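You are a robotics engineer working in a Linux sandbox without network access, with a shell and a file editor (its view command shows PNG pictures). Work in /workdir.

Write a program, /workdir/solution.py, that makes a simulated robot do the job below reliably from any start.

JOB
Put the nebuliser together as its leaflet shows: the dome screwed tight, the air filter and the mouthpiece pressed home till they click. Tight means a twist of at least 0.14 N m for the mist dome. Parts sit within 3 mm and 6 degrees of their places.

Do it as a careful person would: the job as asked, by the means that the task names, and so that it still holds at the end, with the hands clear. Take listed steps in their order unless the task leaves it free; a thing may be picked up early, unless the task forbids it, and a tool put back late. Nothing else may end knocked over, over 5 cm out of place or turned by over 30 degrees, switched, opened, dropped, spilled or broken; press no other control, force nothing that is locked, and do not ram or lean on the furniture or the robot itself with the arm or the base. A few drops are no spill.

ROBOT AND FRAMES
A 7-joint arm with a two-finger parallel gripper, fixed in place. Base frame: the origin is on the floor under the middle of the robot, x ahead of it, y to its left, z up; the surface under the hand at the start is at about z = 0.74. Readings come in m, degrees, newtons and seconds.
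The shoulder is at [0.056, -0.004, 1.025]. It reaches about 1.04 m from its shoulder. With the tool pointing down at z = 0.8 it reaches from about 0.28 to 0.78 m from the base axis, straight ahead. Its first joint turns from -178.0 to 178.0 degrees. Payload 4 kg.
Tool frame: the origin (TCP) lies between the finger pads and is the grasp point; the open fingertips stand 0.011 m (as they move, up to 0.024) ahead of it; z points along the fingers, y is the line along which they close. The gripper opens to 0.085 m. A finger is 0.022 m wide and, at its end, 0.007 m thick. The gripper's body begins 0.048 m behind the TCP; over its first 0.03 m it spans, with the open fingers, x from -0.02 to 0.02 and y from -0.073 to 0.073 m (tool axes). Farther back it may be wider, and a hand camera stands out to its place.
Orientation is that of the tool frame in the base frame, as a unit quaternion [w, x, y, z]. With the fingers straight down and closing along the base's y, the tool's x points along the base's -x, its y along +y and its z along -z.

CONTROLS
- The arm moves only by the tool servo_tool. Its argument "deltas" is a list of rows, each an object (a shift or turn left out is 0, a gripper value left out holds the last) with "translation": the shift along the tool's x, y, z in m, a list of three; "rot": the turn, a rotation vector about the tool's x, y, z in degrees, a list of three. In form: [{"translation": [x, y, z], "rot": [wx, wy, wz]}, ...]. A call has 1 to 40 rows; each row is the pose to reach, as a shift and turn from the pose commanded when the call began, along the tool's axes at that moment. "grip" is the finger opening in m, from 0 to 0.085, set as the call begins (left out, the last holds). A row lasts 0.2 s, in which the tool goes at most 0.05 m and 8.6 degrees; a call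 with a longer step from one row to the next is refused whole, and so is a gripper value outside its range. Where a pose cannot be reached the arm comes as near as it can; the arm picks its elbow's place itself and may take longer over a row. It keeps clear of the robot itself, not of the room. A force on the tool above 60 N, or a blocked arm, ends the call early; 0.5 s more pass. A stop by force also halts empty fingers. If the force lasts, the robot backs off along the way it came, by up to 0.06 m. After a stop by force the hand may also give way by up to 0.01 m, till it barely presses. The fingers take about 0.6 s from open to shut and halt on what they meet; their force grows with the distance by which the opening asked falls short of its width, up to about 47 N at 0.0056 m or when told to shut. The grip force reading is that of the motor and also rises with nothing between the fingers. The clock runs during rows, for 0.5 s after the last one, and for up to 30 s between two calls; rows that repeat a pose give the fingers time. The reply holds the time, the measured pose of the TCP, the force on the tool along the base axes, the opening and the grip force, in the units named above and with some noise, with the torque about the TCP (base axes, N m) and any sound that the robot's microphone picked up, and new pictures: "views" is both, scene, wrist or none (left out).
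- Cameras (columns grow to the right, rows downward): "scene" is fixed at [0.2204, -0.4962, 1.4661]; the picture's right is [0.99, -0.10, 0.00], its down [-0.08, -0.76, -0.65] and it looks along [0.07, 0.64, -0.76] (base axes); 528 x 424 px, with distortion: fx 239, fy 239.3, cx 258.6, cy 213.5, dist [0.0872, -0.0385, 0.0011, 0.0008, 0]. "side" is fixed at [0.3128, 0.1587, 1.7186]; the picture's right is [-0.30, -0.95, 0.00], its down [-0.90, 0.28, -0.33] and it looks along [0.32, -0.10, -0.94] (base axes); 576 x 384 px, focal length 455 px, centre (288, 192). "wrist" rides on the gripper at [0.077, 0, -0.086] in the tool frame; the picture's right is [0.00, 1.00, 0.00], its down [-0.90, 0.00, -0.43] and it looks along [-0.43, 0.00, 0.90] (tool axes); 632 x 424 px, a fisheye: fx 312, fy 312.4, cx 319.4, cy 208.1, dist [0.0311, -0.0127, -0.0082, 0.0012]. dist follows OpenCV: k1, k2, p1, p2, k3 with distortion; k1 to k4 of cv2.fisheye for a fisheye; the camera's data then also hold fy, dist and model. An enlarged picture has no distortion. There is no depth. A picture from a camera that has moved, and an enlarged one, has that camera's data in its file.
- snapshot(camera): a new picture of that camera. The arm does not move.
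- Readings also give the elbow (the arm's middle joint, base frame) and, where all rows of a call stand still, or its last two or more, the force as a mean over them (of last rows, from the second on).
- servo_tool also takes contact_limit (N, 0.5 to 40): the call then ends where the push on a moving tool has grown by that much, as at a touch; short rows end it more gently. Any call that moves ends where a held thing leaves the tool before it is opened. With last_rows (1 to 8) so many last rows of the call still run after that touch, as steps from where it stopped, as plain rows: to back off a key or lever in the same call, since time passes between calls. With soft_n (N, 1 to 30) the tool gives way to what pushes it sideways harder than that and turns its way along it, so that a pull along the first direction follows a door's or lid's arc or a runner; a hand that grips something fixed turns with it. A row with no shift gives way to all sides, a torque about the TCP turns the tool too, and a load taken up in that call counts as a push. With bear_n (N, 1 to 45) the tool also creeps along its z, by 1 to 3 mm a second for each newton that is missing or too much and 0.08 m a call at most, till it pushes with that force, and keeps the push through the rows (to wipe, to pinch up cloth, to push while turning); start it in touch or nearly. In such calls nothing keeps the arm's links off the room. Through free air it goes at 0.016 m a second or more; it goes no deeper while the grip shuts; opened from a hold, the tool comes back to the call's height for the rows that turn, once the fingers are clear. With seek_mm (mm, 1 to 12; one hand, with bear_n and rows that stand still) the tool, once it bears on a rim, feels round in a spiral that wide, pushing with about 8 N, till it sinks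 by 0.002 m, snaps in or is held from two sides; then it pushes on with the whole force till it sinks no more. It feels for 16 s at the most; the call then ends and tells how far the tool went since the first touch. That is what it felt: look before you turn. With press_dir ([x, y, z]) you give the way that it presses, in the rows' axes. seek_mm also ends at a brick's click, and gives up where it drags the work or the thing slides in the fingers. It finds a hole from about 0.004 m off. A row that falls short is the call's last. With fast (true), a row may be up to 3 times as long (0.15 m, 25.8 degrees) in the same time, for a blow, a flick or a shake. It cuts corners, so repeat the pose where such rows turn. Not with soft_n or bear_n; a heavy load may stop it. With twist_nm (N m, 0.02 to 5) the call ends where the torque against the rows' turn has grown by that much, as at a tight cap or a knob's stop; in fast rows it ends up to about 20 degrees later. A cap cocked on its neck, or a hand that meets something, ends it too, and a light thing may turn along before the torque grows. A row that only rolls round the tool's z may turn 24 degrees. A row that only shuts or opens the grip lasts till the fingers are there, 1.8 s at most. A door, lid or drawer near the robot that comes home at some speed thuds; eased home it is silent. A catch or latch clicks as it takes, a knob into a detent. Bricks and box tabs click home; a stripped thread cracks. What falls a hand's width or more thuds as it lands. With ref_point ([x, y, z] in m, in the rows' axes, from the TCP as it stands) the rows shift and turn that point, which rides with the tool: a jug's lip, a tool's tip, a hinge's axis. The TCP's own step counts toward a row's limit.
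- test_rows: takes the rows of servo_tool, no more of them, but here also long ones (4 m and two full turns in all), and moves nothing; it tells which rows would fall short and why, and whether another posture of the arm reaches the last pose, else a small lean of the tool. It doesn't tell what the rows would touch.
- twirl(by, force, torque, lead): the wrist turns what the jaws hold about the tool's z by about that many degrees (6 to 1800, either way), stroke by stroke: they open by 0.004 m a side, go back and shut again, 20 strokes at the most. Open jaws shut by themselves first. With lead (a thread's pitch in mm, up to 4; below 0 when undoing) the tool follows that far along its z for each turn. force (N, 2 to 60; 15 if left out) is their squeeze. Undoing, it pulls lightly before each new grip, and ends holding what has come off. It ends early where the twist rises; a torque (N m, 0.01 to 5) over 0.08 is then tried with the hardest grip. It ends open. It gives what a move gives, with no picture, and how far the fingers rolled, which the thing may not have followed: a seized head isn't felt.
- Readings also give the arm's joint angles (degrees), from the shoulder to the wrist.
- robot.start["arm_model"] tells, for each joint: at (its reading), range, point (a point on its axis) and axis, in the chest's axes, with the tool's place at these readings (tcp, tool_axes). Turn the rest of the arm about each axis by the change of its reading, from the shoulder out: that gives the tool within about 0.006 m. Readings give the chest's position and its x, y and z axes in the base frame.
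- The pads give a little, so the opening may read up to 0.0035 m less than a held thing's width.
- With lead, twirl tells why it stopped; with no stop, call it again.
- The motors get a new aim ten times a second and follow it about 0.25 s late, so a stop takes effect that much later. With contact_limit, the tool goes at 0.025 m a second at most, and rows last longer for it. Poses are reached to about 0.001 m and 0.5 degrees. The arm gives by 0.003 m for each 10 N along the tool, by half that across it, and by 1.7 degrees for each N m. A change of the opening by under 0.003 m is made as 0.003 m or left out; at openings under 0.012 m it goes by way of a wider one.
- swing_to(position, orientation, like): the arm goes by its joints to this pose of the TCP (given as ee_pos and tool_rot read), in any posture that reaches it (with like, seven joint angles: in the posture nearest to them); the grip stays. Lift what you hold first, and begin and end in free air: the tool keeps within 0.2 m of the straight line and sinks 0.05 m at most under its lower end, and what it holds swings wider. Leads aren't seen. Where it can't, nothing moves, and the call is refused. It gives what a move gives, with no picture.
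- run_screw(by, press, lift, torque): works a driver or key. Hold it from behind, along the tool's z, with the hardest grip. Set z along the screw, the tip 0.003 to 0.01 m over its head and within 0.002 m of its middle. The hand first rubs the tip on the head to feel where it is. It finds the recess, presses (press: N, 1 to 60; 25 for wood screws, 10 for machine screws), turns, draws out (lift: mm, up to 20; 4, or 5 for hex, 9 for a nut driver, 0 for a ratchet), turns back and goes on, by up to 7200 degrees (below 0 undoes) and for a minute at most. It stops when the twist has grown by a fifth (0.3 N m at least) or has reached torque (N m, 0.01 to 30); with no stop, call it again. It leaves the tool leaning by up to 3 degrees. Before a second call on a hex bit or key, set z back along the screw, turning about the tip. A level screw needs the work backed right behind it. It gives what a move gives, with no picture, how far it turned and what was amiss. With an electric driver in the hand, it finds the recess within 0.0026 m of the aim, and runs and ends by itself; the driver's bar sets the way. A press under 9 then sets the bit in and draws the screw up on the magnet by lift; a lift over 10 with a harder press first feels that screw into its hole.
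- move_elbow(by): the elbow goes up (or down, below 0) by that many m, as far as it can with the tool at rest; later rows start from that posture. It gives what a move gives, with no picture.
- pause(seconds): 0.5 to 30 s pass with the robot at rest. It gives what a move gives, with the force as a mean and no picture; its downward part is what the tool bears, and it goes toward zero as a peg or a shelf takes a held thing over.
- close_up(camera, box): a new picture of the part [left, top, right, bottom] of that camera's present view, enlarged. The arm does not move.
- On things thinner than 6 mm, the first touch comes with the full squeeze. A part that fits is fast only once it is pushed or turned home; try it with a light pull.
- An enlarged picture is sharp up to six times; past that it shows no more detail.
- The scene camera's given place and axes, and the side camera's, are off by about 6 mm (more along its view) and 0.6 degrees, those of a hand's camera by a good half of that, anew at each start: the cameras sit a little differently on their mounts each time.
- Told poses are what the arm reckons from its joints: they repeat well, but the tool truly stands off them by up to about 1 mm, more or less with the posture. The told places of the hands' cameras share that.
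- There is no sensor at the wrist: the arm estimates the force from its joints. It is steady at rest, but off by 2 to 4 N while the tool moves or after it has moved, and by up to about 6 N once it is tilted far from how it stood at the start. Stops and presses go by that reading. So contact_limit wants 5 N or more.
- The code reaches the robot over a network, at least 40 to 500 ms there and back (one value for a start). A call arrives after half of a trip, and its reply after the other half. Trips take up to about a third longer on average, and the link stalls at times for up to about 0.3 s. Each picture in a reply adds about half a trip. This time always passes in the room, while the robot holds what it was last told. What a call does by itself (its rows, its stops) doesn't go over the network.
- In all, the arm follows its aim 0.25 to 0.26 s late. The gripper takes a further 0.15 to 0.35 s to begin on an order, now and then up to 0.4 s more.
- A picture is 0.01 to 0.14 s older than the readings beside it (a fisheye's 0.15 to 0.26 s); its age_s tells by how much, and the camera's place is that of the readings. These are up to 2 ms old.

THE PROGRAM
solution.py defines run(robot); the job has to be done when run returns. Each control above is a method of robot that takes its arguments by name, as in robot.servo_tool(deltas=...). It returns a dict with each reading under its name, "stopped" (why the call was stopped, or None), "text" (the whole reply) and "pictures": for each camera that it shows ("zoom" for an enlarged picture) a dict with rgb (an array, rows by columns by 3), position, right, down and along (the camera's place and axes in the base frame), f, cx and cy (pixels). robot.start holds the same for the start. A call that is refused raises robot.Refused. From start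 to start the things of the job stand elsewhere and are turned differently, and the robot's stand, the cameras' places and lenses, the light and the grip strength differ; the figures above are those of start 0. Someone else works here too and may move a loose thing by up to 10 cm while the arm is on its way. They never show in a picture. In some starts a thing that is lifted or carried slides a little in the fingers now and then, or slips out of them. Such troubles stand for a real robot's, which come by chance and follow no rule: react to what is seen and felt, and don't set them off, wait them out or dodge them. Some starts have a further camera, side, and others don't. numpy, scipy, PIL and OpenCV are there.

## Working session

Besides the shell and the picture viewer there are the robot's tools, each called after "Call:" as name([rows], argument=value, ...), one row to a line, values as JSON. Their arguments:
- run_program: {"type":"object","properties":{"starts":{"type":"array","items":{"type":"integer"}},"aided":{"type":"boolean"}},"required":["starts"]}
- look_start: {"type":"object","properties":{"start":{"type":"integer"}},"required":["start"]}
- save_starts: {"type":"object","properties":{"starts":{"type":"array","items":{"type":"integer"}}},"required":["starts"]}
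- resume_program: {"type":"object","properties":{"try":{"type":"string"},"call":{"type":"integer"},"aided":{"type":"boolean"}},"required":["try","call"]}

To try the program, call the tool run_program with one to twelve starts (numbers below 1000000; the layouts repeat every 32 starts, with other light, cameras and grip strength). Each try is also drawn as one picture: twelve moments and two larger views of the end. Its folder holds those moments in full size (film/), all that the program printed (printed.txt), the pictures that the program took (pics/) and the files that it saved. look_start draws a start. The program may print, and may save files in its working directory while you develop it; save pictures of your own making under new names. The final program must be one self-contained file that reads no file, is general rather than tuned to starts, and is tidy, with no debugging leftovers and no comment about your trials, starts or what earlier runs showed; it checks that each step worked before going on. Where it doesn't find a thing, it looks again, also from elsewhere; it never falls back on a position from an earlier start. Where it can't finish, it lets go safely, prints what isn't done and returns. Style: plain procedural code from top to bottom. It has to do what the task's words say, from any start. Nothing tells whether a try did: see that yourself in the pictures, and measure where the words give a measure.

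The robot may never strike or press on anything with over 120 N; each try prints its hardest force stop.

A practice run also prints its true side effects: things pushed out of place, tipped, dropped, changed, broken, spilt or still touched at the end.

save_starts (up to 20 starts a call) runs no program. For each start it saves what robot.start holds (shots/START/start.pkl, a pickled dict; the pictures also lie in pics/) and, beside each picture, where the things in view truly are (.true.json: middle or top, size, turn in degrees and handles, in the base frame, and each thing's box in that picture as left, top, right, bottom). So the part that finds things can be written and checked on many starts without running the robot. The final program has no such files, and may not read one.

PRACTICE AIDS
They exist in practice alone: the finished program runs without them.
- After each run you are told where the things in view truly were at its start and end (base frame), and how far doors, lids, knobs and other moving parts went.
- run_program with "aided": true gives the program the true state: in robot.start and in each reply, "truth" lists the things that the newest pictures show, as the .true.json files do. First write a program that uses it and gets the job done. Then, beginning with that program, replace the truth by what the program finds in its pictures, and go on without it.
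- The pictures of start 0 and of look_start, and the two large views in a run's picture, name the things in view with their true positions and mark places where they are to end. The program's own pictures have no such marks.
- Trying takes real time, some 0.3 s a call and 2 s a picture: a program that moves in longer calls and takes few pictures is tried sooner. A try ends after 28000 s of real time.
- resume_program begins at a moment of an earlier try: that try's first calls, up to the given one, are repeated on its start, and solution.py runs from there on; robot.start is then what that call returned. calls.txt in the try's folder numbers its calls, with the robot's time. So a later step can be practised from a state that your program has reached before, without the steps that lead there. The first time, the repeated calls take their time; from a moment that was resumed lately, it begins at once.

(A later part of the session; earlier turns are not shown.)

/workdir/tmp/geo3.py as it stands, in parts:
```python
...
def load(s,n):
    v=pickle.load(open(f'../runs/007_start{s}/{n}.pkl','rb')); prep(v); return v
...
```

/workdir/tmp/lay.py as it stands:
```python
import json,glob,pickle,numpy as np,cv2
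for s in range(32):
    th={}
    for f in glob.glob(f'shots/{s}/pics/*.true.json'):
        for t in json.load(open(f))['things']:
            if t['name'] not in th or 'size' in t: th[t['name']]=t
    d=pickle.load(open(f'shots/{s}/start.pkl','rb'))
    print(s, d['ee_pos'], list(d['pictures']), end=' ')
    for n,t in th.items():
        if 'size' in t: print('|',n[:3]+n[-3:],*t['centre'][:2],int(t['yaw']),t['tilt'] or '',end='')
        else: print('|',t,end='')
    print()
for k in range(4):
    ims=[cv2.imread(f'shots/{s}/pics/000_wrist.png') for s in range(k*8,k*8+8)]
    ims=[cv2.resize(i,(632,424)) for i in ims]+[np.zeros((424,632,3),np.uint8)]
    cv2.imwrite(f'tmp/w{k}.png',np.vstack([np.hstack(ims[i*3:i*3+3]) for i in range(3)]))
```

```bash
cd /workdir; python3 tmp/lay.py; ls shots/0 shots/0/pics; cat shots/0/pics/000_wrist.true.json | head -80; python3 -c "
import pickle
d=pickle.load(open('shots/0/start.pkl','rb'))
print(d.keys()); print(d['arm_model']); print(d['text'])"
```

```text
0 [0.4683, 0.0199, 1.1044] ['scene', 'wrist', 'side'] | nebser 0.716 -0.053 94 | medcup 0.678 0.336 165 | misfle 0.766 0.23 -80 | airter 0.6 0.28 -18 | misome 0.542 0.062 134 90| mouece 0.623 -0.236 157 95| drypeg 0.565 -0.18 -90 
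1 [0.4047, -0.2177, 1.0885] ['scene', 'wrist', 'side'] | nebser 0.645 -0.11 -90 | medcup 0.727 0.157 -65 | misfle 0.564 0.33 -63 | airter 0.531 -0.048 -124 | misome 0.698 -0.276 121 90| mouece 0.731 -0.135 146 95| drypeg 0.565 -0.28 -90 
2 [0.4765, 0.0456, 1.0837] ['scene', 'wrist', 'side'] | nebser 0.535 -0.097 -87 | medcup 0.651 0.1 -170 | misfle 0.508 0.222 4 | airter 0.658 0.011 -152 | misome 0.639 -0.296 48 90| mouece 0.464 -0.361 -157 95| neblet 0.832 -0.025 -93 
3 [0.4571, -0.0504, 1.0507] ['scene', 'wrist', 'side'] | nebser 0.637 -0.067 -44 | medcup 0.626 0.224 -74 | misfle 0.716 0.127 -30 | airter 0.639 0.106 -18 | misome 0.682 -0.338 -53 90| mouece 0.687 -0.3 -114 95| drypeg 0.565 -0.28 -90 
4 [0.3261, 0.3241, 1.0917] ['scene', 'wrist', 'side'] | nebser 0.586 -0.004 92 | medcup 0.711 0.134 126 | misfle 0.593 0.312 -66 | airter 0.74 0.014 105 | misome 0.718 -0.216 -12 90| mouece 0.498 0.103 -112 95
5 [0.3583, -0.2877, 1.0859] ['scene', 'wrist', 'side'] | nebser 0.536 -0.036 161 | medcup 0.565 0.135 30 | misfle 0.564 0.295 -1 | airter 0.649 0.274 150 | misome 0.645 -0.287 -24 90| mouece 0.66 -0.228 -99 95| drypeg 0.465 -0.23 -90 
6 [0.3332, 0.3171, 1.0748] ['scene', 'wrist', 'side'] | nebser 0.681 -0.043 -100 | medcup 0.535 0.094 -133 | misfle 0.631 0.297 4 | airter 0.615 0.123 53 | misome 0.673 -0.228 11 90| mouece 0.618 -0.29 105 95| {'name': 'yellow lead', 'centre': [0.592, 0.467, 0.743], 'corners': [[0.674, 0.493, 0.746], [0.527, 0.485, 0.742], [0.529, 0.45, 0.742], [0.674, 0.441, 0.746]], 'top_z': 0.746, 'box': [386, 244, 428, 316]}
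7 [0.3551, -0.2916, 1.021] ['scene', 'wrist', 'side'] | nebser 0.565 -0.095 85 | medcup 0.524 0.313 166 | misfle 0.677 0.107 15 | airter 0.458 -0.197 -72 | misome 0.717 -0.021 -30 90| mouece 0.546 -0.394 -101 95| drypeg 0.515 -0.28 -90 
8 [0.4596, -0.0094, 1.092] ['scene', 'wrist', 'side'] | nebser 0.583 -0.108 165 | medcup 0.683 0.082 -70 | misfle 0.605 0.076 35 | airter 0.488 0.064 93 | misome 0.714 -0.323 15 90| mouece 0.512 -0.21 99 95
9 [0.4563, 0.2948, 1.0616] ['scene', 'wrist', 'side'] | nebser 0.617 0.006 68 | medcup 0.733 0.261 -69 | misfle 0.778 0.142 -88 | airter 0.761 -0.043 162 | misome 0.731 -0.255 53 90| mouece 0.579 -0.24 96 108| {'name': 'yellow lead', 'centre': [0.592, 0.517, 0.743], 'corners': [[0.674, 0.543, 0.746], [0.527, 0.535, 0.742], [0.529, 0.5, 0.742], [0.674, 0.491, 0.746]], 'top_z': 0.746, 'box': [435, 177, 482, 268]}| {'name': 'blue lead', 'centre': [0.697, 0.424, 0.743], 'corners': [[0.779, 0.451, 0.746], [0.634, 0.442, 0.742], [0.636, 0.403, 0.742], [0.779, 0.399, 0.746]], 'top_z': 0.746, 'box': [374, 242, 416, 316]}| yellug 0.698 0.491 -90 90
10 [0.4099, -0.209, 1.1048] ['scene', 'wrist', 'side'] | nebser 0.584 -0.03 -20 | medcup 0.547 0.124 79 | misfle 0.688 0.121 118 | airter 0.498 0.204 -35 | misome 0.63 -0.207 102 90| mouece 0.444 -0.341 109 95| drypeg 0.515 -0.28 -90 
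11 [0.5145, -0.1542, 1.0223] ['scene', 'wrist', 'side'] | nebser 0.578 0.025 152 | medcup 0.542 0.274 -92 | misfle 0.414 -0.027 -90 | airter 0.412 0.088 66 | misome 0.504 -0.126 139 90| mouece 0.642 -0.157 -101 95| drypeg 0.465 -0.23 -90 | neblet 0.821 0.059 -92 
12 [0.3981, 0.1471, 1.1077] ['scene', 'wrist', 'side'] | nebser 0.662 -0.253 84 | medcup 0.745 0.177 80 | misfle 0.485 0.234 169 | airter 0.57 0.141 -150 | misome 0.617 -0.05 -175 90| mouece 0.71 0.018 -74 95
13 [0.3535, 0.2939, 1.0576] ['scene', 'wrist', 'side'] | nebser 0.552 -0.029 -87 | medcup 0.483 0.347 -127 | misfle 0.526 0.166 79 | airter 0.588 0.224 52 | misome 0.65 -0.251 -165 90| mouece 0.661 0.068 175 95| {'name': 'yellow lead', 'centre': [0.542, 0.517, 0.743], 'corners': [[0.624, 0.543, 0.746], [0.477, 0.535, 0.742], [0.479, 0.5, 0.742], [0.624, 0.491, 0.746]], 'top_z': 0.746, 'box': [436, 209, 477, 280]}| {'name': 'blue lead', 'centre': [0.647, 0.424, 0.743], 'corners': [[0.729, 0.451, 0.746], [0.584, 0.442, 0.742], [0.586, 0.403, 0.742], [0.729, 0.399, 0.746]], 'top_z': 0.746, 'box': [374, 268, 413, 334]}
14 [0.4606, -0.0079, 1.0217] ['scene', 'wrist', 'side'] | nebser 0.607 0.0 -106 | medcup 0.611 0.341 61 | misfle 0.671 0.213 96 | airter 0.604 0.266 -24 | misome 0.754 -0.256 99 90| mouece 0.617 -0.235 34 95| drypeg 0.565 -0.18 -90 
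15 [0.318, 0.2772, 1.0502] ['scene', 'wrist', 'side'] | nebser 0.713 0.059 -76 | medcup 0.581 0.21 -91 | misfle 0.556 0.057 4 | airter 0.584 -0.162 57 | misome 0.667 -0.184 -114 90| mouece 0.487 -0.032 91 96| {'name': 'yellow lead', 'centre': [0.592, 0.417, 0.743], 'corners': [[0.674, 0.443, 0.746], [0.527, 0.435, 0.742], [0.529, 0.4, 0.742], [0.674, 0.391, 0.746]], 'top_z': 0.746, 'box': [382, 259, 425, 330]}
16 [0.4391, 0.1359, 1.0147] ['scene', 'wrist', 'side'] | nebser 0.687 -0.035 -45 | medcup 0.59 0.145 -1 | misfle 0.747 0.234 -170 | airter 0.736 0.136 22 | misome 0.609 -0.315 66 90| mouece 0.67 -0.311 134 95
17 [0.2295, -0.2984, 1.1102] ['scene', 'wrist', 'side'] | nebser 0.589 -0.137 13 | medcup 0.671 0.128 35 | misfle 0.527 0.046 -18 | airter 0.593 -0.015 -19 | misome 0.726 -0.315 -5 90| mouece 0.62 -0.372 33 95
18 [0.4596, 0.0147, 1.0665] ['scene', 'wrist', 'side'] | nebser 0.669 0.006 -15 | medcup 0.921 0.32 98 | misfle 0.687 0.301 -142 | airter 0.774 0.144 174 | misome 0.623 0.183 -81 90| mouece 0.581 -0.225 35 95| drypeg 0.615 -0.18 -90 
19 [0.4296, -0.2604, 1.0861] ['scene', 'wrist', 'side'] | nebser 0.602 -0.011 165 | medcup 0.647 0.2 4 | misfle 0.834 0.308 49 | airter 0.544 0.16 131 | misome 0.691 -0.166 140 90| mouece 0.717 -0.036 160 109| drypeg 0.565 -0.18 -90 
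20 [0.4535, 0.1628, 1.0107] ['scene', 'wrist', 'side'] | nebser 0.748 0.111 90 | medcup 0.586 0.234 145 | misfle 0.666 0.321 -146 | airter 0.614 0.403 -50 | misome 0.706 -0.149 85 90| mouece 0.59 0.048 -88 95
21 [0.4822, -0.0311, 1.0405] ['scene', 'wrist', 'side'] | nebser 0.641 -0.138 8 | medcup 0.552 0.182 157 | misfle 0.608 0.084 87 | airter 0.611 -0.013 49 | misome 0.734 -0.297 -147 90| mouece 0.508 -0.424 -177 95| drypeg 0.6 -0.344 -104 
22 [0.4575, -0.0096, 1.0906] ['scene', 'wrist', 'side'] | nebser 0.603 0.095 118 | medcup 0.558 0.328 -34 | misfle 0.678 0.353 -3 | airter 0.571 0.248 148 | misome 0.566 -0.249 4 90| mouece 0.64 -0.089 -68 111| drypeg 0.664 -0.149 -93 
23 [0.4811, 0.2534, 1.0441] ['scene', 'wrist', 'side'] | nebser 0.583 0.03 177 | medcup 0.633 0.177 158 | misfle 0.693 0.332 -92 | airter 0.512 0.138 -117 | misome 0.608 -0.244 116 90| mouece 0.656 -0.162 162 95| {'name': 'blue lead', 'centre': [0.647, 0.424, 0.743], 'corners': [[0.729, 0.451, 0.746], [0.584, 0.442, 0.742], [0.586, 0.403, 0.742], [0.729, 0.399, 0.746]], 'top_z': 0.746, 'box': [407, 200, 453, 287]}| {'name': 'yellow lead', 'centre': [0.542, 0.517, 0.743], 'corners': [[0.624, 0.543, 0.746], [0.477, 0.535, 0.742], [0.479, 0.5, 0.742], [0.624, 0.491, 0.746]], 'top_z': 0.746, 'box': [470, 127, 522, 230]}| yellug 0.648 0.543 -90 90| blulug 0.753 0.451 -90 90
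24 [0.3954, -0.2182, 1.1172] ['scene', 'wrist', 'side'] | nebser 0.688 -0.071 -92 | medcup 0.742 0.147 79 | misfle 0.666 0.193 90 | airter 0.684 0.353 77 | misome 0.542 -0.275 -83 90| mouece 0.545 0.144 166 95| drypeg 0.565 -0.18 -90 
25 [0.462, -0.2856, 1.0585] ['scene', 'wrist', 'side'] | nebser 0.573 -0.08 89 | medcup 0.771 0.053 83 | misfle 0.566 0.222 -168 | airter 0.667 0.126 -56 | misome 0.765 -0.032 -15 90| mouece 0.607 0.108 22 95| drypeg 0.565 -0.23 -90 
26 [0.4593, -0.0262, 1.0557] ['scene', 'wrist', 'side'] | nebser 0.529 0.026 150 | medcup 0.559 0.264 37 | misfle 0.434 0.219 88 | airter 0.524 0.175 72 | misome 0.654 -0.229 167 90| mouece 0.638 -0.115 13 95| drypeg 0.465 -0.23 -90 | neblet 0.847 -0.043 -92 
27 [0.4517, -0.0889, 1.1094] ['scene', 'wrist', 'side'] | nebser 0.563 -0.064 -100 | medcup 0.678 0.158 60 | misfle 0.602 0.209 6 | airter 0.644 0.083 82 | misome 0.641 -0.35 -121 90| mouece 0.686 -0.061 -137 95| drypeg 0.515 -0.28 -90 
28 [0.5097, -0.1906, 1.0199] ['scene', 'wrist', 'side'] | nebser 0.682 0.065 -108 | medcup 0.526 -0.031 -111 | misfle 0.627 0.241 -149 | airter 0.6 0.388 -151 | misome 0.623 -0.129 -50 90| mouece 0.588 -0.259 1 127| drypeg 0.64 -0.27 -114 
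29 [0.3636, 0.2818, 1.0212] ['scene', 'wrist', 'side'] | nebser 0.67 -0.035 -87 | medcup 0.748 0.163 62 | misfle 0.648 0.144 -14 | airter 0.585 0.243 -160 | misome 0.633 -0.224 -104 90| mouece 0.555 -0.069 -53 95| {'name': 'yellow lead', 'centre': [0.592, 0.367, 0.743], 'corners': [[0.674, 0.393, 0.746], [0.527, 0.385, 0.742], [0.529, 0.35, 0.742], [0.674, 0.341, 0.746]], 'top_z': 0.746, 'box': [355, 242, 400, 323]}| {'name': 'blue lead', 'centre': [0.697, 0.274, 0.743], 'corners': [[0.779, 0.301, 0.746], [0.634, 0.292, 0.742], [0.636, 0.253, 0.742], [0.779, 0.249, 0.746]], 'top_z': 0.746, 'box': [296, 300, 334, 362]}| yellug 0.698 0.393 -90 90
30 [0.4016, 0.1899, 1.0837] ['scene', 'wrist', 'side'] | nebser 0.545 -0.158 -62 | medcup 0.431 0.032 -21 | misfle 0.652 0.185 -98 | airter 0.498 0.069 -52 | misome 0.619 -0.352 106 90| mouece 0.422 -0.275 -70 95| {'name': 'yellow lead', 'centre': [0.492, 0.367, 0.743], 'corners': [[0.574, 0.393, 0.746], [0.427, 0.385, 0.742], [0.429, 0.35, 0.742], [0.574, 0.341, 0.746]], 'top_z': 0.746, 'box': [413, 139, 460, 234]}| {'name': 'blue lead', 'centre': [0.597, 0.274, 0.743], 'corners': [[0.679, 0.301, 0.746], [0.534, 0.292, 0.742], [0.536, 0.253, 0.742], [0.679, 0.249, 0.746]], 'top_z': 0.746, 'box': [353, 207, 393, 286]}| yellug 0.598 0.393 -90 90
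31 [0.4897, -0.2276, 1.045] ['scene', 'wrist', 'side'] | nebser 0.553 -0.091 13 | medcup 0.549 0.122 22 | misfle 0.687 0.162 163 | airter 0.615 0.181 149 | misome 0.713 -0.066 83 90| mouece 0.679 -0.186 -175 95| drypeg 0.515 -0.28 -90 
shots/0:
pics
start.pkl

shots/0/pics:
000_scene.json
000_scene.png
000_scene.true.json
000_side.json
000_side.png
000_side.true.json
000_wrist.json
000_wrist.png
000_wrist.true.json
{"time_s": 0.0, "things": [{"name": "nebuliser", "centre": [0.716, -0.053, 0.781], "size": [0.19, 0.13, 0.082], "yaw": 94.0, "tilt": 0, "foot_top_z": [0.74, 0.822], "box": [206, 229, 331, 318]}, {"name": "medicine cup", "centre": [0.678, 0.336, 0.76], "size": [0.05, 0.05, 0.04], "yaw": 165.0, "tilt": 0, "foot_top_z": [0.74, 0.78], "box": [477, 235, 504, 264]}, {"name": "mist baffle", "centre": [0.766, 0.23, 0.754], "size": [0.044, 0.044, 0.028], "yaw": -80.0, "tilt": 0, "foot_top_z": [0.74, 0.768]}, {"name": "air filter", "centre": [0.6, 0.28, 0.754], "size": [0.027, 0.027, 0.028], "yaw": -18.0, "tilt": 0, "foot_top_z": [0.74, 0.768], "box": [462, 200, 481, 219]}, {"name": "mist dome", "centre": [0.542, 0.062, 0.769], "size": [0.059, 0.059, 0.082], "yaw": 134.0, "tilt": 90, "foot_top_z": [0.739, 0.799], "box": [311, 153, 371, 209]}, {"name": "mouthpiece", "centre": [0.623, -0.236, 0.752], "size": [0.026, 0.042, 0.061], "yaw": 157.0, "tilt": 95, "foot_top_z": [0.735, 0.77], "box": [150, 209, 188, 229]}, {"name": "drying peg", "centre": [0.565, -0.18, 0.752], "size": [0.07, 0.07, 0.024], "yaw": -90.0, "tilt": 0, "foot_top_z": [0.74, 0.764], "box": [168, 164, 216, 207]}]}dict_keys(['stopped', 'text', 'clock', 'ee_pos', 'tool_rot', 'ft_force', 'moment', 'width', 'finger_force', 'joint angles', 'elbow', 'chest position', 'chest axes', 'pictures', 'arm_model'])
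{'at': [-43.74, 32.71, -82.73, 79.23, 32.61, 95.1, 145.61], 'range': [[-175.0, 175.0], [-126.0, 126.0], [-175.0, 175.0], [2.0, 145.0], [-175.0, 175.0], [-117.0, 117.0], [-175.0, 175.0]], 'point': [[0.06, 0.0, -0.1284], [0.0563, -0.0039, 0.0], [0.134, -0.0871, 0.177], [0.2129, -0.1614, 0.3575], [0.381, -0.04, 0.3796], [0.468, 0.0197, 0.3892], [0.4681, 0.0198, 0.2217]], 'axis': [[0.0, 0.0, 1.0], [0.6913, 0.7225, 0.0], [-0.3904, 0.3736, -0.8414], [-0.5156, 0.6684, 0.536], [-0.8222, -0.562, -0.09], [-0.5642, 0.8256, -0.0009], [-0.0014, 0.0001, 1.0]], 'slides': [False, False, False, False, False, False, False], 'tcp': [0.4683, 0.0198, 0.0797], 'tool_axes': [[-1.0, 0.0007, -0.0014], [0.0007, 1.0, -0.0001], [0.0014, -0.0001, -1.0]]}
clock: 0.0
ee_pos: [0.4683, 0.0199, 1.1044]
tool_rot: [0.001, 0.0, 1.0, 0.0]
ft_force: [0.0, 0.0, 0.0]
moment: [0.0, 0.0, 0.0]
width: 0.0851
finger_force: 0.0
joint angles: [-43.7, 32.7, -82.7, 79.2, 32.6, 95.1, 145.6]
elbow: [0.213, -0.1608, 1.3821]
chest position: [0.0002, 0.0001, 1.0246]
chest axes: [[1.0, 0.0, 0.0], [0.0, 1.0, 0.0], [0.0, 0.0, 1.0]]
```

View /workdir/tmp/w0.png

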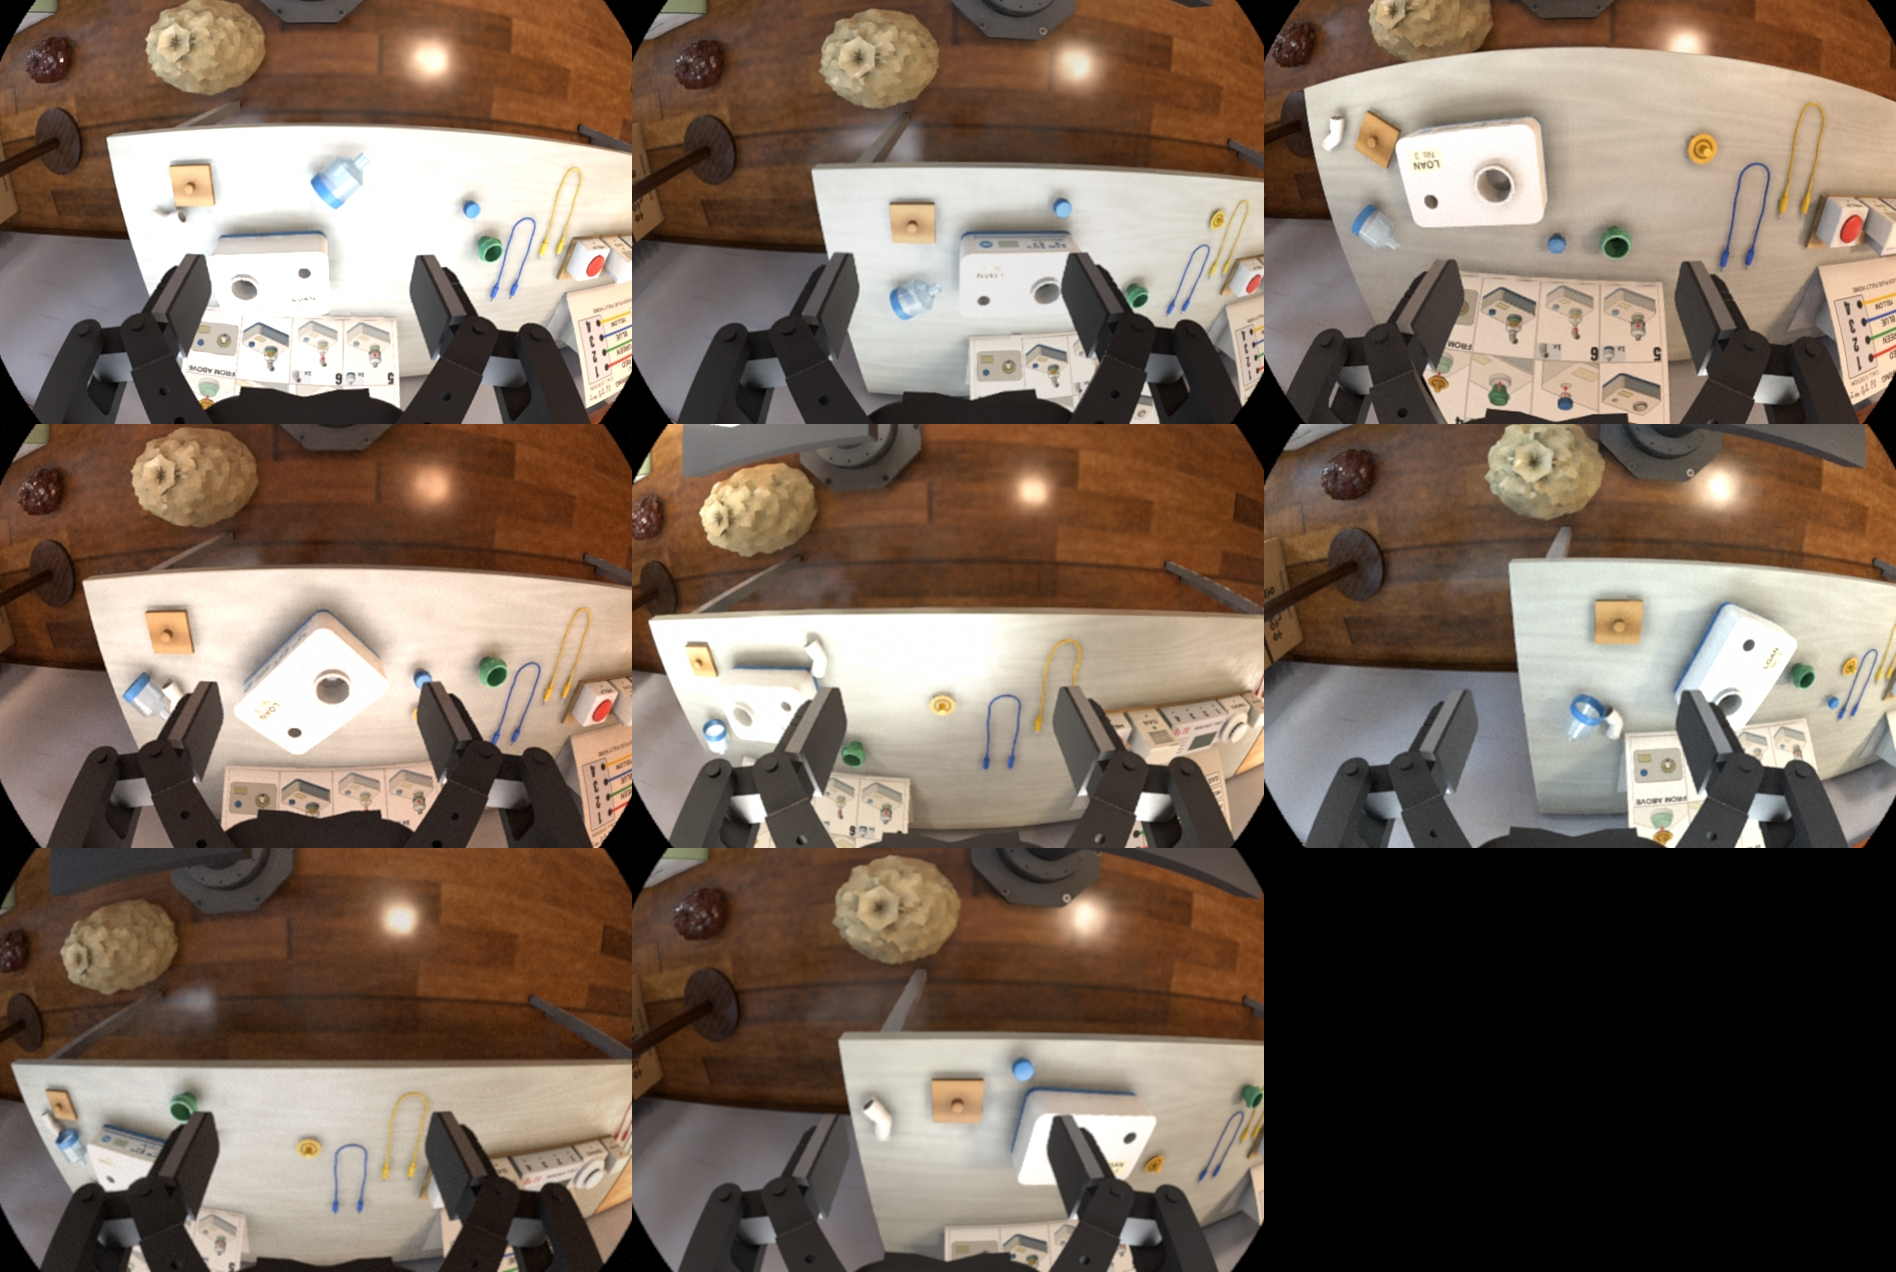

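```bash
cd /workdir; python3 -c "
import pickle,json,glob
for s in range(32):
    d=pickle.load(open(f'shots/{s}/start.pkl','rb'))
    z=set()
    for f in glob.glob(f'shots/{s}/pics/*.true.json'):
        for t in json.load(open(f))['things']:
            if t['name']=='nebuliser': z.add(tuple(t['foot_top_z']))
    print(s,d['joint angles'],d['tool_rot'],d['chest position'],d['elbow'],z)
"; ls runs; cat runs/011_start0/printed.txt | tail -30 | cut -c1-400; ls runs/011_start0
```

```text
0 [-43.7, 32.7, -82.7, 79.2, 32.6, 95.1, 145.6] [0.001, 0.0, 1.0, 0.0] [0.0002, 0.0001, 1.0246] [0.213, -0.1608, 1.3821] {(0.74, 0.822)}
1 [-10.7, 13.6, 28.6, 84.3, -6.5, 83.8, -140.8] [-0.001, 0.001, 1.0, 0.0] [-0.0001, -0.0001, 1.0247] [0.1589, -0.025, 1.4329] {(0.74, 0.822)}
2 [-36.5, 28.6, -69.7, 80.6, 26.3, 88.8, 148.8] [-0.002, 0.0, 1.0, 0.003] [-0.0, -0.0, 1.0249] [0.2119, -0.1239, 1.397] {(0.74, 0.822)}
3 [119.3, -43.3, 82.0, 92.3, 42.9, 93.7, 143.3] [0.001, 0.001, 1.0, 0.001] [-0.0, 0.0001, 1.0247] [0.2079, -0.243, 1.335] {(0.74, 0.822)}
4 [47.2, 14.8, -4.4, 80.8, 1.1, 84.4, 128.5] [0.0, -0.001, 1.0, 0.0] [-0.0002, -0.0, 1.0249] [0.1372, 0.0749, 1.432] {(0.74, 0.822)}
5 [-41.8, 14.0, 3.3, 82.9, -0.9, 83.1, -134.9] [0.001, 0.0, 1.0, 0.001] [0.0, -0.0001, 1.0249] [0.132, -0.072, 1.4328] {(0.74, 0.822)}
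6 [48.8, 14.8, -0.3, 83.8, 0.0, 81.3, 131.0] [-0.001, 0.0, 1.0, 0.001] [-0.0002, -0.0001, 1.0249] [0.1351, 0.0771, 1.4321] {(0.74, 0.822)}
7 [-42.7, 16.0, 2.8, 92.3, -0.8, 71.7, -134.2] [0.0, -0.001, 1.0, 0.0] [0.0, -0.0001, 1.0245] [0.1421, -0.0829, 1.429] {(0.74, 0.822)}
8 [-48.8, 28.4, -76.7, 82.7, 27.5, 90.3, 153.9] [-0.001, 0.0, 1.0, 0.001] [0.0001, -0.0001, 1.0249] [0.1809, -0.1531, 1.3979] {(0.74, 0.822)}
9 [32.2, 25.8, -7.2, 70.4, 3.2, 83.9, 141.0] [0.0, 0.0, 1.0, 0.0] [-0.0001, -0.0001, 1.0248] [0.2169, 0.093, 1.4041] {(0.74, 0.822)}
10 [-9.8, 13.2, 28.1, 81.7, -6.3, 86.5, -142.4] [0.001, 0.0, 1.0, 0.0] [-0.0001, -0.0002, 1.025] [0.157, -0.0228, 1.4339] {(0.74, 0.822)}
11 [7.3, 27.8, 42.3, 80.6, -18.7, 78.7, -144.7] [0.001, 0.0, 1.0, 0.0] [0.0, 0.0001, 1.0249] [0.259, 0.0178, 1.395] {(0.74, 0.822)}
12 [-21.0, 14.0, -56.8, 85.7, 11.6, 86.6, 144.3] [0.0, 0.0, 1.0, 0.001] [0.0, -0.0, 1.0248] [0.147, -0.0419, 1.4338] {(0.74, 0.822)}
13 [42.3, 15.0, -3.4, 86.9, 0.9, 78.1, 134.3] [0.0, 0.0, 1.0, 0.0] [0.0, -0.0, 1.0247] [0.1441, 0.069, 1.4311] {(0.74, 0.822)}
14 [125.2, -43.1, 85.7, 96.4, 43.1, 88.2, 137.1] [0.002, 0.002, 1.0, 0.001] [-0.0001, 0.0, 1.0247] [0.2317, -0.2251, 1.336] {(0.74, 0.822)}
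15 [45.2, 10.3, -2.0, 94.4, 0.3, 75.3, 132.7] [0.0, 0.0, 1.0, 0.0] [0.0, 0.0001, 1.0247] [0.116, 0.0489, 1.4389] {(0.74, 0.822)}
16 [-11.9, 19.9, -42.8, 94.2, 14.1, 71.5, 146.2] [0.0, 0.0, 1.0, 0.0] [-0.0, 0.0, 1.0248] [0.194, -0.035, 1.422] {(0.74, 0.822)}
17 [-59.8, 4.0, 0.9, 90.5, -0.1, 85.4, -119.3] [0.0, 0.0, 1.0, 0.0] [0.0001, 0.0002, 1.0249] [0.07, -0.0281, 1.4451] {(0.74, 0.822)}
18 [-46.5, 41.8, -94.5, 86.9, 42.0, 95.3, 135.2] [0.001, 0.001, 1.0, -0.001] [-0.0, -0.0001, 1.025] [0.2409, -0.208, 1.343] {(0.74, 0.822)}
19 [-12.2, 20.8, 35.1, 76.4, -11.8, 86.4, -133.7] [0.0, -0.001, 1.0, 0.0] [0.0, 0.0, 1.0248] [0.208, -0.039, 1.417] {(0.74, 0.822)}
20 [-7.7, 23.6, -43.6, 90.5, 16.9, 72.6, 141.5] [0.0, -0.001, 1.0, 0.0] [0.0001, 0.0001, 1.025] [0.2221, -0.029, 1.4118] {(0.74, 0.822)}
21 [126.4, -48.0, 81.9, 89.7, 47.7, 96.1, 138.2] [0.001, 0.002, 1.0, 0.0] [-0.0001, -0.0001, 1.0248] [0.2521, -0.242, 1.3111] {(0.74, 0.822)}
22 [53.5, 33.9, 96.0, 86.8, -34.0, 95.9, -140.2] [0.001, -0.001, 1.0, 0.001] [-0.0001, -0.0001, 1.0247] [0.2122, 0.1851, 1.371] {(0.74, 0.822)}
23 [16.4, 27.6, -24.5, 73.2, 11.2, 81.5, 140.0] [0.0, 0.0, 1.0, 0.0] [0.0001, 0.0001, 1.0248] [0.2469, 0.0491, 1.399] {(0.74, 0.822)}
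24 [-9.5, 12.3, 30.9, 80.9, -6.2, 88.6, -140.0] [0.0, 0.0, 1.0, 0.0] [-0.0001, -0.0, 1.0246] [0.15, -0.0211, 1.4351] {(0.74, 0.822)}
25 [-17.9, 26.7, 29.6, 72.0, -12.9, 84.6, -133.9] [0.0, 0.0, 1.0, 0.0] [-0.0001, -0.0001, 1.0247] [0.2411, -0.0648, 1.399] {(0.74, 0.822)}
26 [123.5, -45.2, 79.3, 91.6, 44.6, 96.4, 137.7] [0.001, 0.0, 1.0, 0.0] [-0.0002, -0.0001, 1.0249] [0.231, -0.2399, 1.326] {(0.74, 0.822)}
27 [1.3, 11.9, 18.3, 81.7, -3.6, 86.9, -163.1] [0.0, 0.0, 1.0, -0.001] [0.0001, 0.0002, 1.0248] [0.149, -0.004, 1.4359] {(0.74, 0.822)}
28 [0.5, 28.2, 38.6, 79.2, -17.6, 78.4, -141.7] [0.002, -0.001, 1.0, -0.001] [0.0, -0.0001, 1.0247] [0.2632, -0.0048, 1.3939] {(0.74, 0.822)}
29 [37.7, 16.1, -6.5, 92.3, 1.9, 71.5, 135.5] [0.001, 0.0, 1.0, 0.001] [0.0001, 0.0001, 1.0249] [0.1551, 0.0671, 1.4291] {(0.74, 0.822)}
30 [1.4, 13.9, -35.6, 86.4, 8.1, 82.3, 142.7] [0.001, 0.0, 1.0, 0.0] [-0.0001, -0.0001, 1.0247] [0.157, -0.0039, 1.4339] {(0.74, 0.822)}
31 [-4.8, 27.1, 38.3, 75.9, -16.6, 82.4, -137.9] [0.001, 0.0, 1.0, 0.0] [0.0, -0.0001, 1.025] [0.254, -0.0229, 1.3971] {(0.74, 0.822)}
002_start1
004_start0
005_start0
006_start0
007_start0
007_start13
007_start4
007_start7
008_start0
009_start0
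010_start0
011_start0
012_start0
013_start0
014_start0
015_start0
twirl 196.4 [0.714, -0.0941, 0.8805] F [0.1, -0.7, -0.3] M [0.31, 0.3, 0.04] w 0.0717 0.1 ['fingers rolled: 360.0', 'strokes: 3']
   TRUTH nebuliser [0.716, -0.054, 0.781] 94.0 0
   TRUTH mist dome [0.714, -0.094, 0.855] -40.0 0
twirl 237.3 [0.7143, -0.0935, 0.8789] F [1.7, -0.7, 2.3] M [0.38, 0.44, -0.23] w 0.0721 0.0 ['fingers rolled: 321.0', 'strokes: 4', 'stopped: the twist at the wrist rose to the torque asked for']
   TRUTH nebuliser [0.716, -0.054, 0.781] 94.0 0
   TRUTH mist dome [0.714, -0.094, 0.852] -35.0 0
calls.txt
film
film.png
pics
printed.txt
scene.pkl
solution.py
```

View /workdir/start0/pics/000_scene.png

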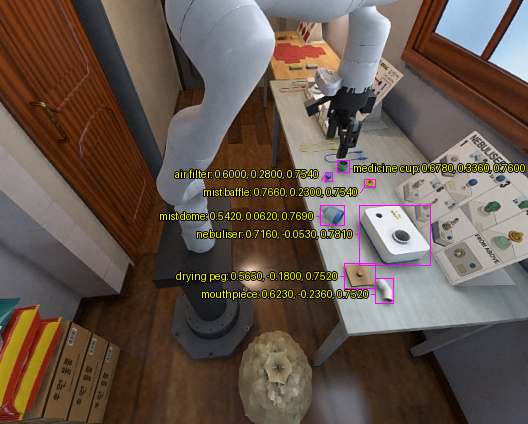

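```bash
cd /workdir; df -h . | tail -1; du -sh runs; grep -n "scene" exp/*.py | cut -c1-200; cat exp/e8.py; cat exp/e3.py | head -40; ls runs/007_start0/pics | head; cat runs/007_start0/pics/*zoom.json | head -c 1500
```

```text
/dev/vda        252G  1.7G   80G   3% /
239M	runs
exp/e3.py:5:    for t in S.robot.snapshot(camera='scene')['truth']:
exp/e6.py:6:    pr('scene',S.p+[0,0,.08])
exp/h.py:5:    for t in S.robot.snapshot(camera='scene')['truth']:
def tool(z,x):
    z=np.array(z,float); z/=np.linalg.norm(z); x=np.array(x,float); x-=z*(x@z); x/=np.linalg.norm(x); return np.c_[x,np.cross(z,x),z]
def go(p,R,**k):
    move(p,R,**k); return note(S.robot.servo_tool(deltas=[{}]*2))
def run(robot):
    init(robot); note(robot.servo_tool(deltas=[{}])); R=S.R.copy()
    go(S.p+[0,0,.08],R,grip=.042)
    o=np.array([.6173,-.2052,.7557]); a=np.array([.384,-.917,-.105]); a/=np.linalg.norm(a); X=np.array([-.131,.059,-.99]); M=tool(a,X)
    th=np.radians(68); z=-a*np.cos(th)+M[:,0]*np.sin(th); R=tool(z,a); p=o+a*.0145-z*(.023-.005)
    go([.58,-.22,.96],S.R); swing(p+[-.04,0,.12],R); go(p-z*.07,R); zoom(o+a*.03,.05); tru(['mouthpiece']); go(p,R); sh('at'); grip(0); sh('grip'); go(p+[0,0,.06],R); zoom(S.p,.05)
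    G=M.T@R; g=M.T@(p-o)
    best=None
    M2=Rot.from_euler('z',0,degrees=True).as_matrix(); 
    for yaw in range(0,360,15):
        M2=Rot.from_euler('z',yaw,degrees=True).as_matrix(); R2=M2@G
        if best is None or R2[0,2]>best[0]: best=(R2[0,2],M2,R2)
    _,M2,R2=best; o2=np.array([.60,-.30,.74]); p2=o2+M2@g
    swing(p2+[0,0,.12],R2); go(p2+[0,0,.01],R2); zoom(S.p,.05); tru(['mouthpiece']); go(p2+[0,0,-.004],R2,contact_limit=5); sh('touch'); tru(['mouthpiece']); grip(.042); tru(['mouthpiece']); go(S.p-R2[:,2]*.07,R2); tru(['mouthpiece'])
    zoom(o2+[0,0,.03],.05,'stand'); print(M2.round(3),o2)
    R3=tool([0,0,-1],M2[:,1]); p3=o2+[0,0,.005+.023]
    go(S.p+[0,0,.06],R2); swing(p3+[0,0,.12],R3); go(p3+[0,0,.08],R3); zoom(o2+[0,0,.03],.05); go(p3,R3); grip(0); sh('grip'); go(p3+[0,0,.2],R3); zoom(S.p,.05); tru(['mouthpiece'])
    R4=tool([0,0,-1],NR[:,1]); p4=C+[0,0,.065+.028]
    swing(p4+[0,0,.05],R4); go(p4+[0,0,.022],R4); sh('hover'); zoom(S.p+[0,0,-.03],.06);tru(['mouthpiece'])
    for i in range(30):
        note(robot.servo_tool(deltas=[{'translation':[0,0,.002]}]*2)); r=S.r; print(r['ee_pos'],r['ft_force'],r.get('heard'),end='|')
        if S.r['ft_force'][2]>45 or 'heard' in r['text']: break
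    tru(['mouthpiece'])
    note(robot.servo_tool(deltas=[{'translation':[0,0,-S.r['ft_force'][2]/1400]}]*4)); sh(); grip(.042); go(S.p+[0,0,.06],R4); tru(['mouthpiece']); zoom(S.p+[0,0,-.06],.06)
def sh(tag=''):
    r=S.r; extra=[l for l in r['text'].split('\n') if not l.startswith(('clock','ee_pos','tool_rot','ft_force','moment','width','finger_force','joint','elbow','chest','mean force'))]
    print(tag,r['clock'],r['ee_pos'],'F',r['ft_force'],'M',r['moment'],'w',r['width'],r['finger_force'],r['stopped'],extra)
def tru(n):
    for t in S.robot.snapshot(camera='scene')['truth']:
        if t['name'] in n: print('   TRUTH',t['name'],t['centre'],t['yaw'],t['tilt'])
N=np.array([.7163,-.0536,.74]); NR=Rot.from_euler('z',93.6,degrees=True).as_matrix()
H=N+NR@[.058,.026,.07]; C=N+NR@[-.04,.005,.07]
def pick(p,w,R):
    swing(np.array(p)*[1,1,0]+[0,0,.92],R); move(np.array(p)+[0,0,.04],R,grip=w); move(p,R); move(p,R); grip(0); sh('grip'); move(np.array(p)*[1,1,0]+[0,0,.9],R)
def run(robot):
    init(robot)
    R=ori(0)
    pick([.6003,.2801,.74+.016+.023],.045,R)
    move(H+[0,0,.08],R); move(H+[0,0,.044],R);move(H+[0,0,.044],R); sh('above'); zoom(H+[0,0,.02],.05)
    for i in range(12):
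        note(robot.servo_tool(deltas=[{'translation':[0,0,.002]}]*2)); sh('down')
        if S.r['ft_force'][2]>40: break
    tru(['air filter'])
    grip(.045); move(S.p+[0,0,.08],R); tru(['air filter']); zoom(H,.04)
    pick([.6788,.3364,.74+.030+.022],.06,R)
    move(C+[0,0,.09],R); move(C+[0,0,.06],R);move(C+[0,0,.06],R); sh('above'); zoom(C+[0,0,.02],.06)
    move(C+[0,0,.034],R,contact_limit=6); sh('down'); tru(['medicine cup'])
    grip(.06); move(S.p+[0,0,.08],R); tru(['medicine cup']);zoom(C,.05)
    pick([.7666,.2296,.74+.012+.024],.035,ori(0,15))
    R=ori(0,15)
    move(C+[0,0,.10],R); move(C+[0,0,.066],R);move(C+[0,0,.066],R); sh('above'); zoom(C+[0,0,.03],.06)
    move(C+[0,0,.05],R,contact_limit=6); sh('down'); tru(['mist baffle'])
    grip(.035); move(S.p+[0,0,.08],R); tru(['mist baffle']);zoom(C,.05)
000_scene.json
000_scene.png
000_side.json
000_side.png
000_wrist.json
000_wrist.png
001_zoom.json
001_zoom.png
003_zoom.json
003_zoom.png
{"position": [0.391, 0.02, 1.1901], "right": [0.0007, 1.0, -0.0], "down": [0.9022, -0.0006, 0.4312], "along": [0.4312, -0.0003, -0.9022], "f": 147.3, "cx": 315.8, "cy": 315.8, "age_s": 0.197}{"position": [0.4429, 0.1206, 0.986], "right": [0.0021, 1.0, 0.0004], "down": [0.903, -0.002, 0.4295], "along": [0.4295, -0.0006, -0.903], "f": 879.2, "cx": 747.5, "cy": -33.9, "age_s": 0.19}{"position": [0.4429, 0.1205, 0.986], "right": [0.0022, 1.0, 0.0007], "down": [0.903, -0.0022, 0.4296], "along": [0.4296, -0.0004, -0.903], "f": 877.0, "cx": -119.5, "cy": -33.9, "age_s": 0.207}{"position": [0.4429, 0.1205, 0.986], "right": [0.0022, 1.0, 0.0007], "down": [0.9029, -0.0023, 0.4297], "along": [0.4297, -0.0004, -0.9029], "f": 372.2, "cx": 314.4, "cy": 176.0, "age_s": 0.19}{"position": [0.4429, 0.1204, 0.986], "right": [0.0023, 1.0, 0.0006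], "down": [0.9029, -0.0023, 0.4297], "along": [0.4297, -0.0004, -0.9029], "f": 1309.8, "cx": 312.9, "cy": 35.5, "age_s": 0.189}{"position": [0.4429, 0.1205, 0.986], "right": [0.0022, 1.0, 0.0007], "down": [0.9029, -0.0023, 0.4297], "along": [0.4297, -0.0004, -0.9029], "f": 859.9, "cx": 313.7, "cy": 84.6, "age_s": 0.19}{"position": [0.4429, 0.1205, 0.986], "right": [0.0022, 1.0, 0.0007], "down": [0.9029, -0.0023, 0.4297], "along": [0.4297, -0.0004, -0.9029], "f": 372.2, "cx": 314.4, "cy": 176.0, "age_s": 0.202}{"position": [0.6575, -0.052, 1.0537], "right": [0.0007, 1.0, -0.0078], "down": [0.9028, 0.0028, 0.43], "along": [0.43, -0.0073, -0.9028], "f": 515
```

```bash
cd /workdir; head -8 exp/e6.py | cut -c1-250; cat > exp/c1.py <<'EOF'
import numpy as np, cv2, pickle
from scipy.spatial.transform import Rotation as Rot
RC=np.array([[0,1,0],[-.9026,0,-.4305],[-.4305,0,.9026]]).T; PC=np.array([.077,0,-.0857])
class S: pass
def note(r):
    S.r=r; S.p=np.array(r['ee_pos']); w,x,y,z=r['tool_rot']; S.R=Rot.from_quat([x,y,z,w]).as_matrix(); return r
def ori(yaw,tilt):
    return Rot.from_euler('ZY',[yaw,-tilt],degrees=True).as_matrix()@np.diag([1.,-1,-1])
def move(p,R,**k):
    t=S.R.T@(np.array(p)-S.p); w=Rot.from_matrix(S.R.T@R).as_rotvec(degrees=True)
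    n=int(max(1,np.ceil(np.linalg.norm(t)/.04),np.ceil(np.linalg.norm(w)/8)))
    rs=[{'translation':[float(v) for v in t*(i+1)/n],'rot':[float(v) for v in w*(i+1)/n]} for i in range(n)]
    r=note(S.robot.servo_tool(deltas=rs+rs[-1:]*4,**k)); print(r['clock'],r['ee_pos'],r['joint angles'],r['stopped'],r.get("joints allow a turn about the tool's z of"))
def shot(name,box):
    r=S.robot.close_up(camera='wrist',box=[int(b) for b in box]); z=dict(r['pictures']['zoom'])
    z.update(tp=S.p.copy(),tR=S.R.copy(),truth=r.get('truth'),width=S.r['width'],box=box); S.V[name]=z
def pix(P):
    v=(np.array(P)-S.p-S.R@PC)@S.R@RC; r=np.hypot(v[0],v[1]); th=np.arctan2(r,v[2]); td=th*(1+.0311*th**2-.0127*th**4)
    return 319.4+312*td*v[0]/r,208.1+312*td*v[1]/r,np.linalg.norm(v)
def run(robot):
    S.robot=robot; S.V={}; note(robot.start); T={t['name']:t for t in robot.start['truth']}
    move([S.p[0],S.p[1],1.12],S.R)
    x,y,z,w=Rot.from_matrix(ori(0,20)).as_quat()
    note(robot.swing_to(position=[.40,0,1.08],orientation=[w,x,y,z],like=[0,0,0,100,0,60,0]))
    poses=[(.40,0),(.40,-.28),(.62,-.28),(.62,0),(.62,.28),(.40,.28)]
    for i,(x,y) in enumerate(poses):
        move([x,y,1.08],ori(0,20)); shot(f's{i}',[195,0,445,250])
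        for n in ['mouthpiece','mist dome','medicine cup','mist baffle','air filter','drying peg','nebuliser']:
            if n not in T: continue
            c=np.array(T[n]['centre']); near=np.argsort([np.hypot(c[0]-a-.12,c[1]-b) for a,b in poses])
            if i in near[:2 if n in('mouthpiece','mist dome','nebuliser') else 1]:
                u,v,d=pix(c); h=max(53,(.13 if n=='nebuliser' else .07)/d*312)
                if h<u<632-h and h/2<v<330: shot(f'{n}{i}',[u-h,max(0,v-h),u+h,max(0,v-h)+2*h])
        if i==0:
            move([x,y,1.08],ori(0,48)); shot('leaf',[150,0,490,340]); move([x,y,1.08],ori(0,20))
    move([.60,.15,1.06],ori(0,35)); shot('L',[130,220,260,390]); shot('R',[380,220,510,390])
    move([.60,.15,1.06],ori(0,35),grip=.04); shot('H',[220,180,420,380])
    for z in S.V.values(): z['rgb']=cv2.imencode('.png',z['rgb'])[1]
    pickle.dump(dict(V=S.V,T=T),open('views.pkl','wb'))
    print(robot.test_rows(deltas=[{'translation':[0,0,.1]},{'translation':[.3,0,.3]},{'translation':[0,0,0],'rot':[0,0,170]},{'translation':[0,0,0],'rot':[0,0,-120]}]))
EOF
cp exp/c1.py solution.py
```

```text
def run(robot):
    init(robot); note(robot.servo_tool(deltas=[{}])); R=S.R.copy()
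    def pr(cam,P):
        p=robot.snapshot(camera=cam)['pictures'][cam]; d=P-p['position']; u=p['f']*(d@p['right'])/(d@p['along'])+p['cx']; v=p['f']*(d@p['down'])/(d@p['along'])+p['cy']; h=.17*p['f']/(d@p['along'])
        z=robot.close_up(camera=cam,box=[int(u-h),int(v-h),int(u+h),int(v+h)])['pictures']['zoom']; z['tp']=S.p; z['tR']=S.R; pickle.dump(z,open(cam+'.pkl','wb'))
    pr('scene',S.p+[0,0,.08])
    for i in range(4):
        note(robot.twirl(by=360,force=15,torque=0.2,lead=3)); sh('twirl'); tru(['mist dome','nebuliser'])
```

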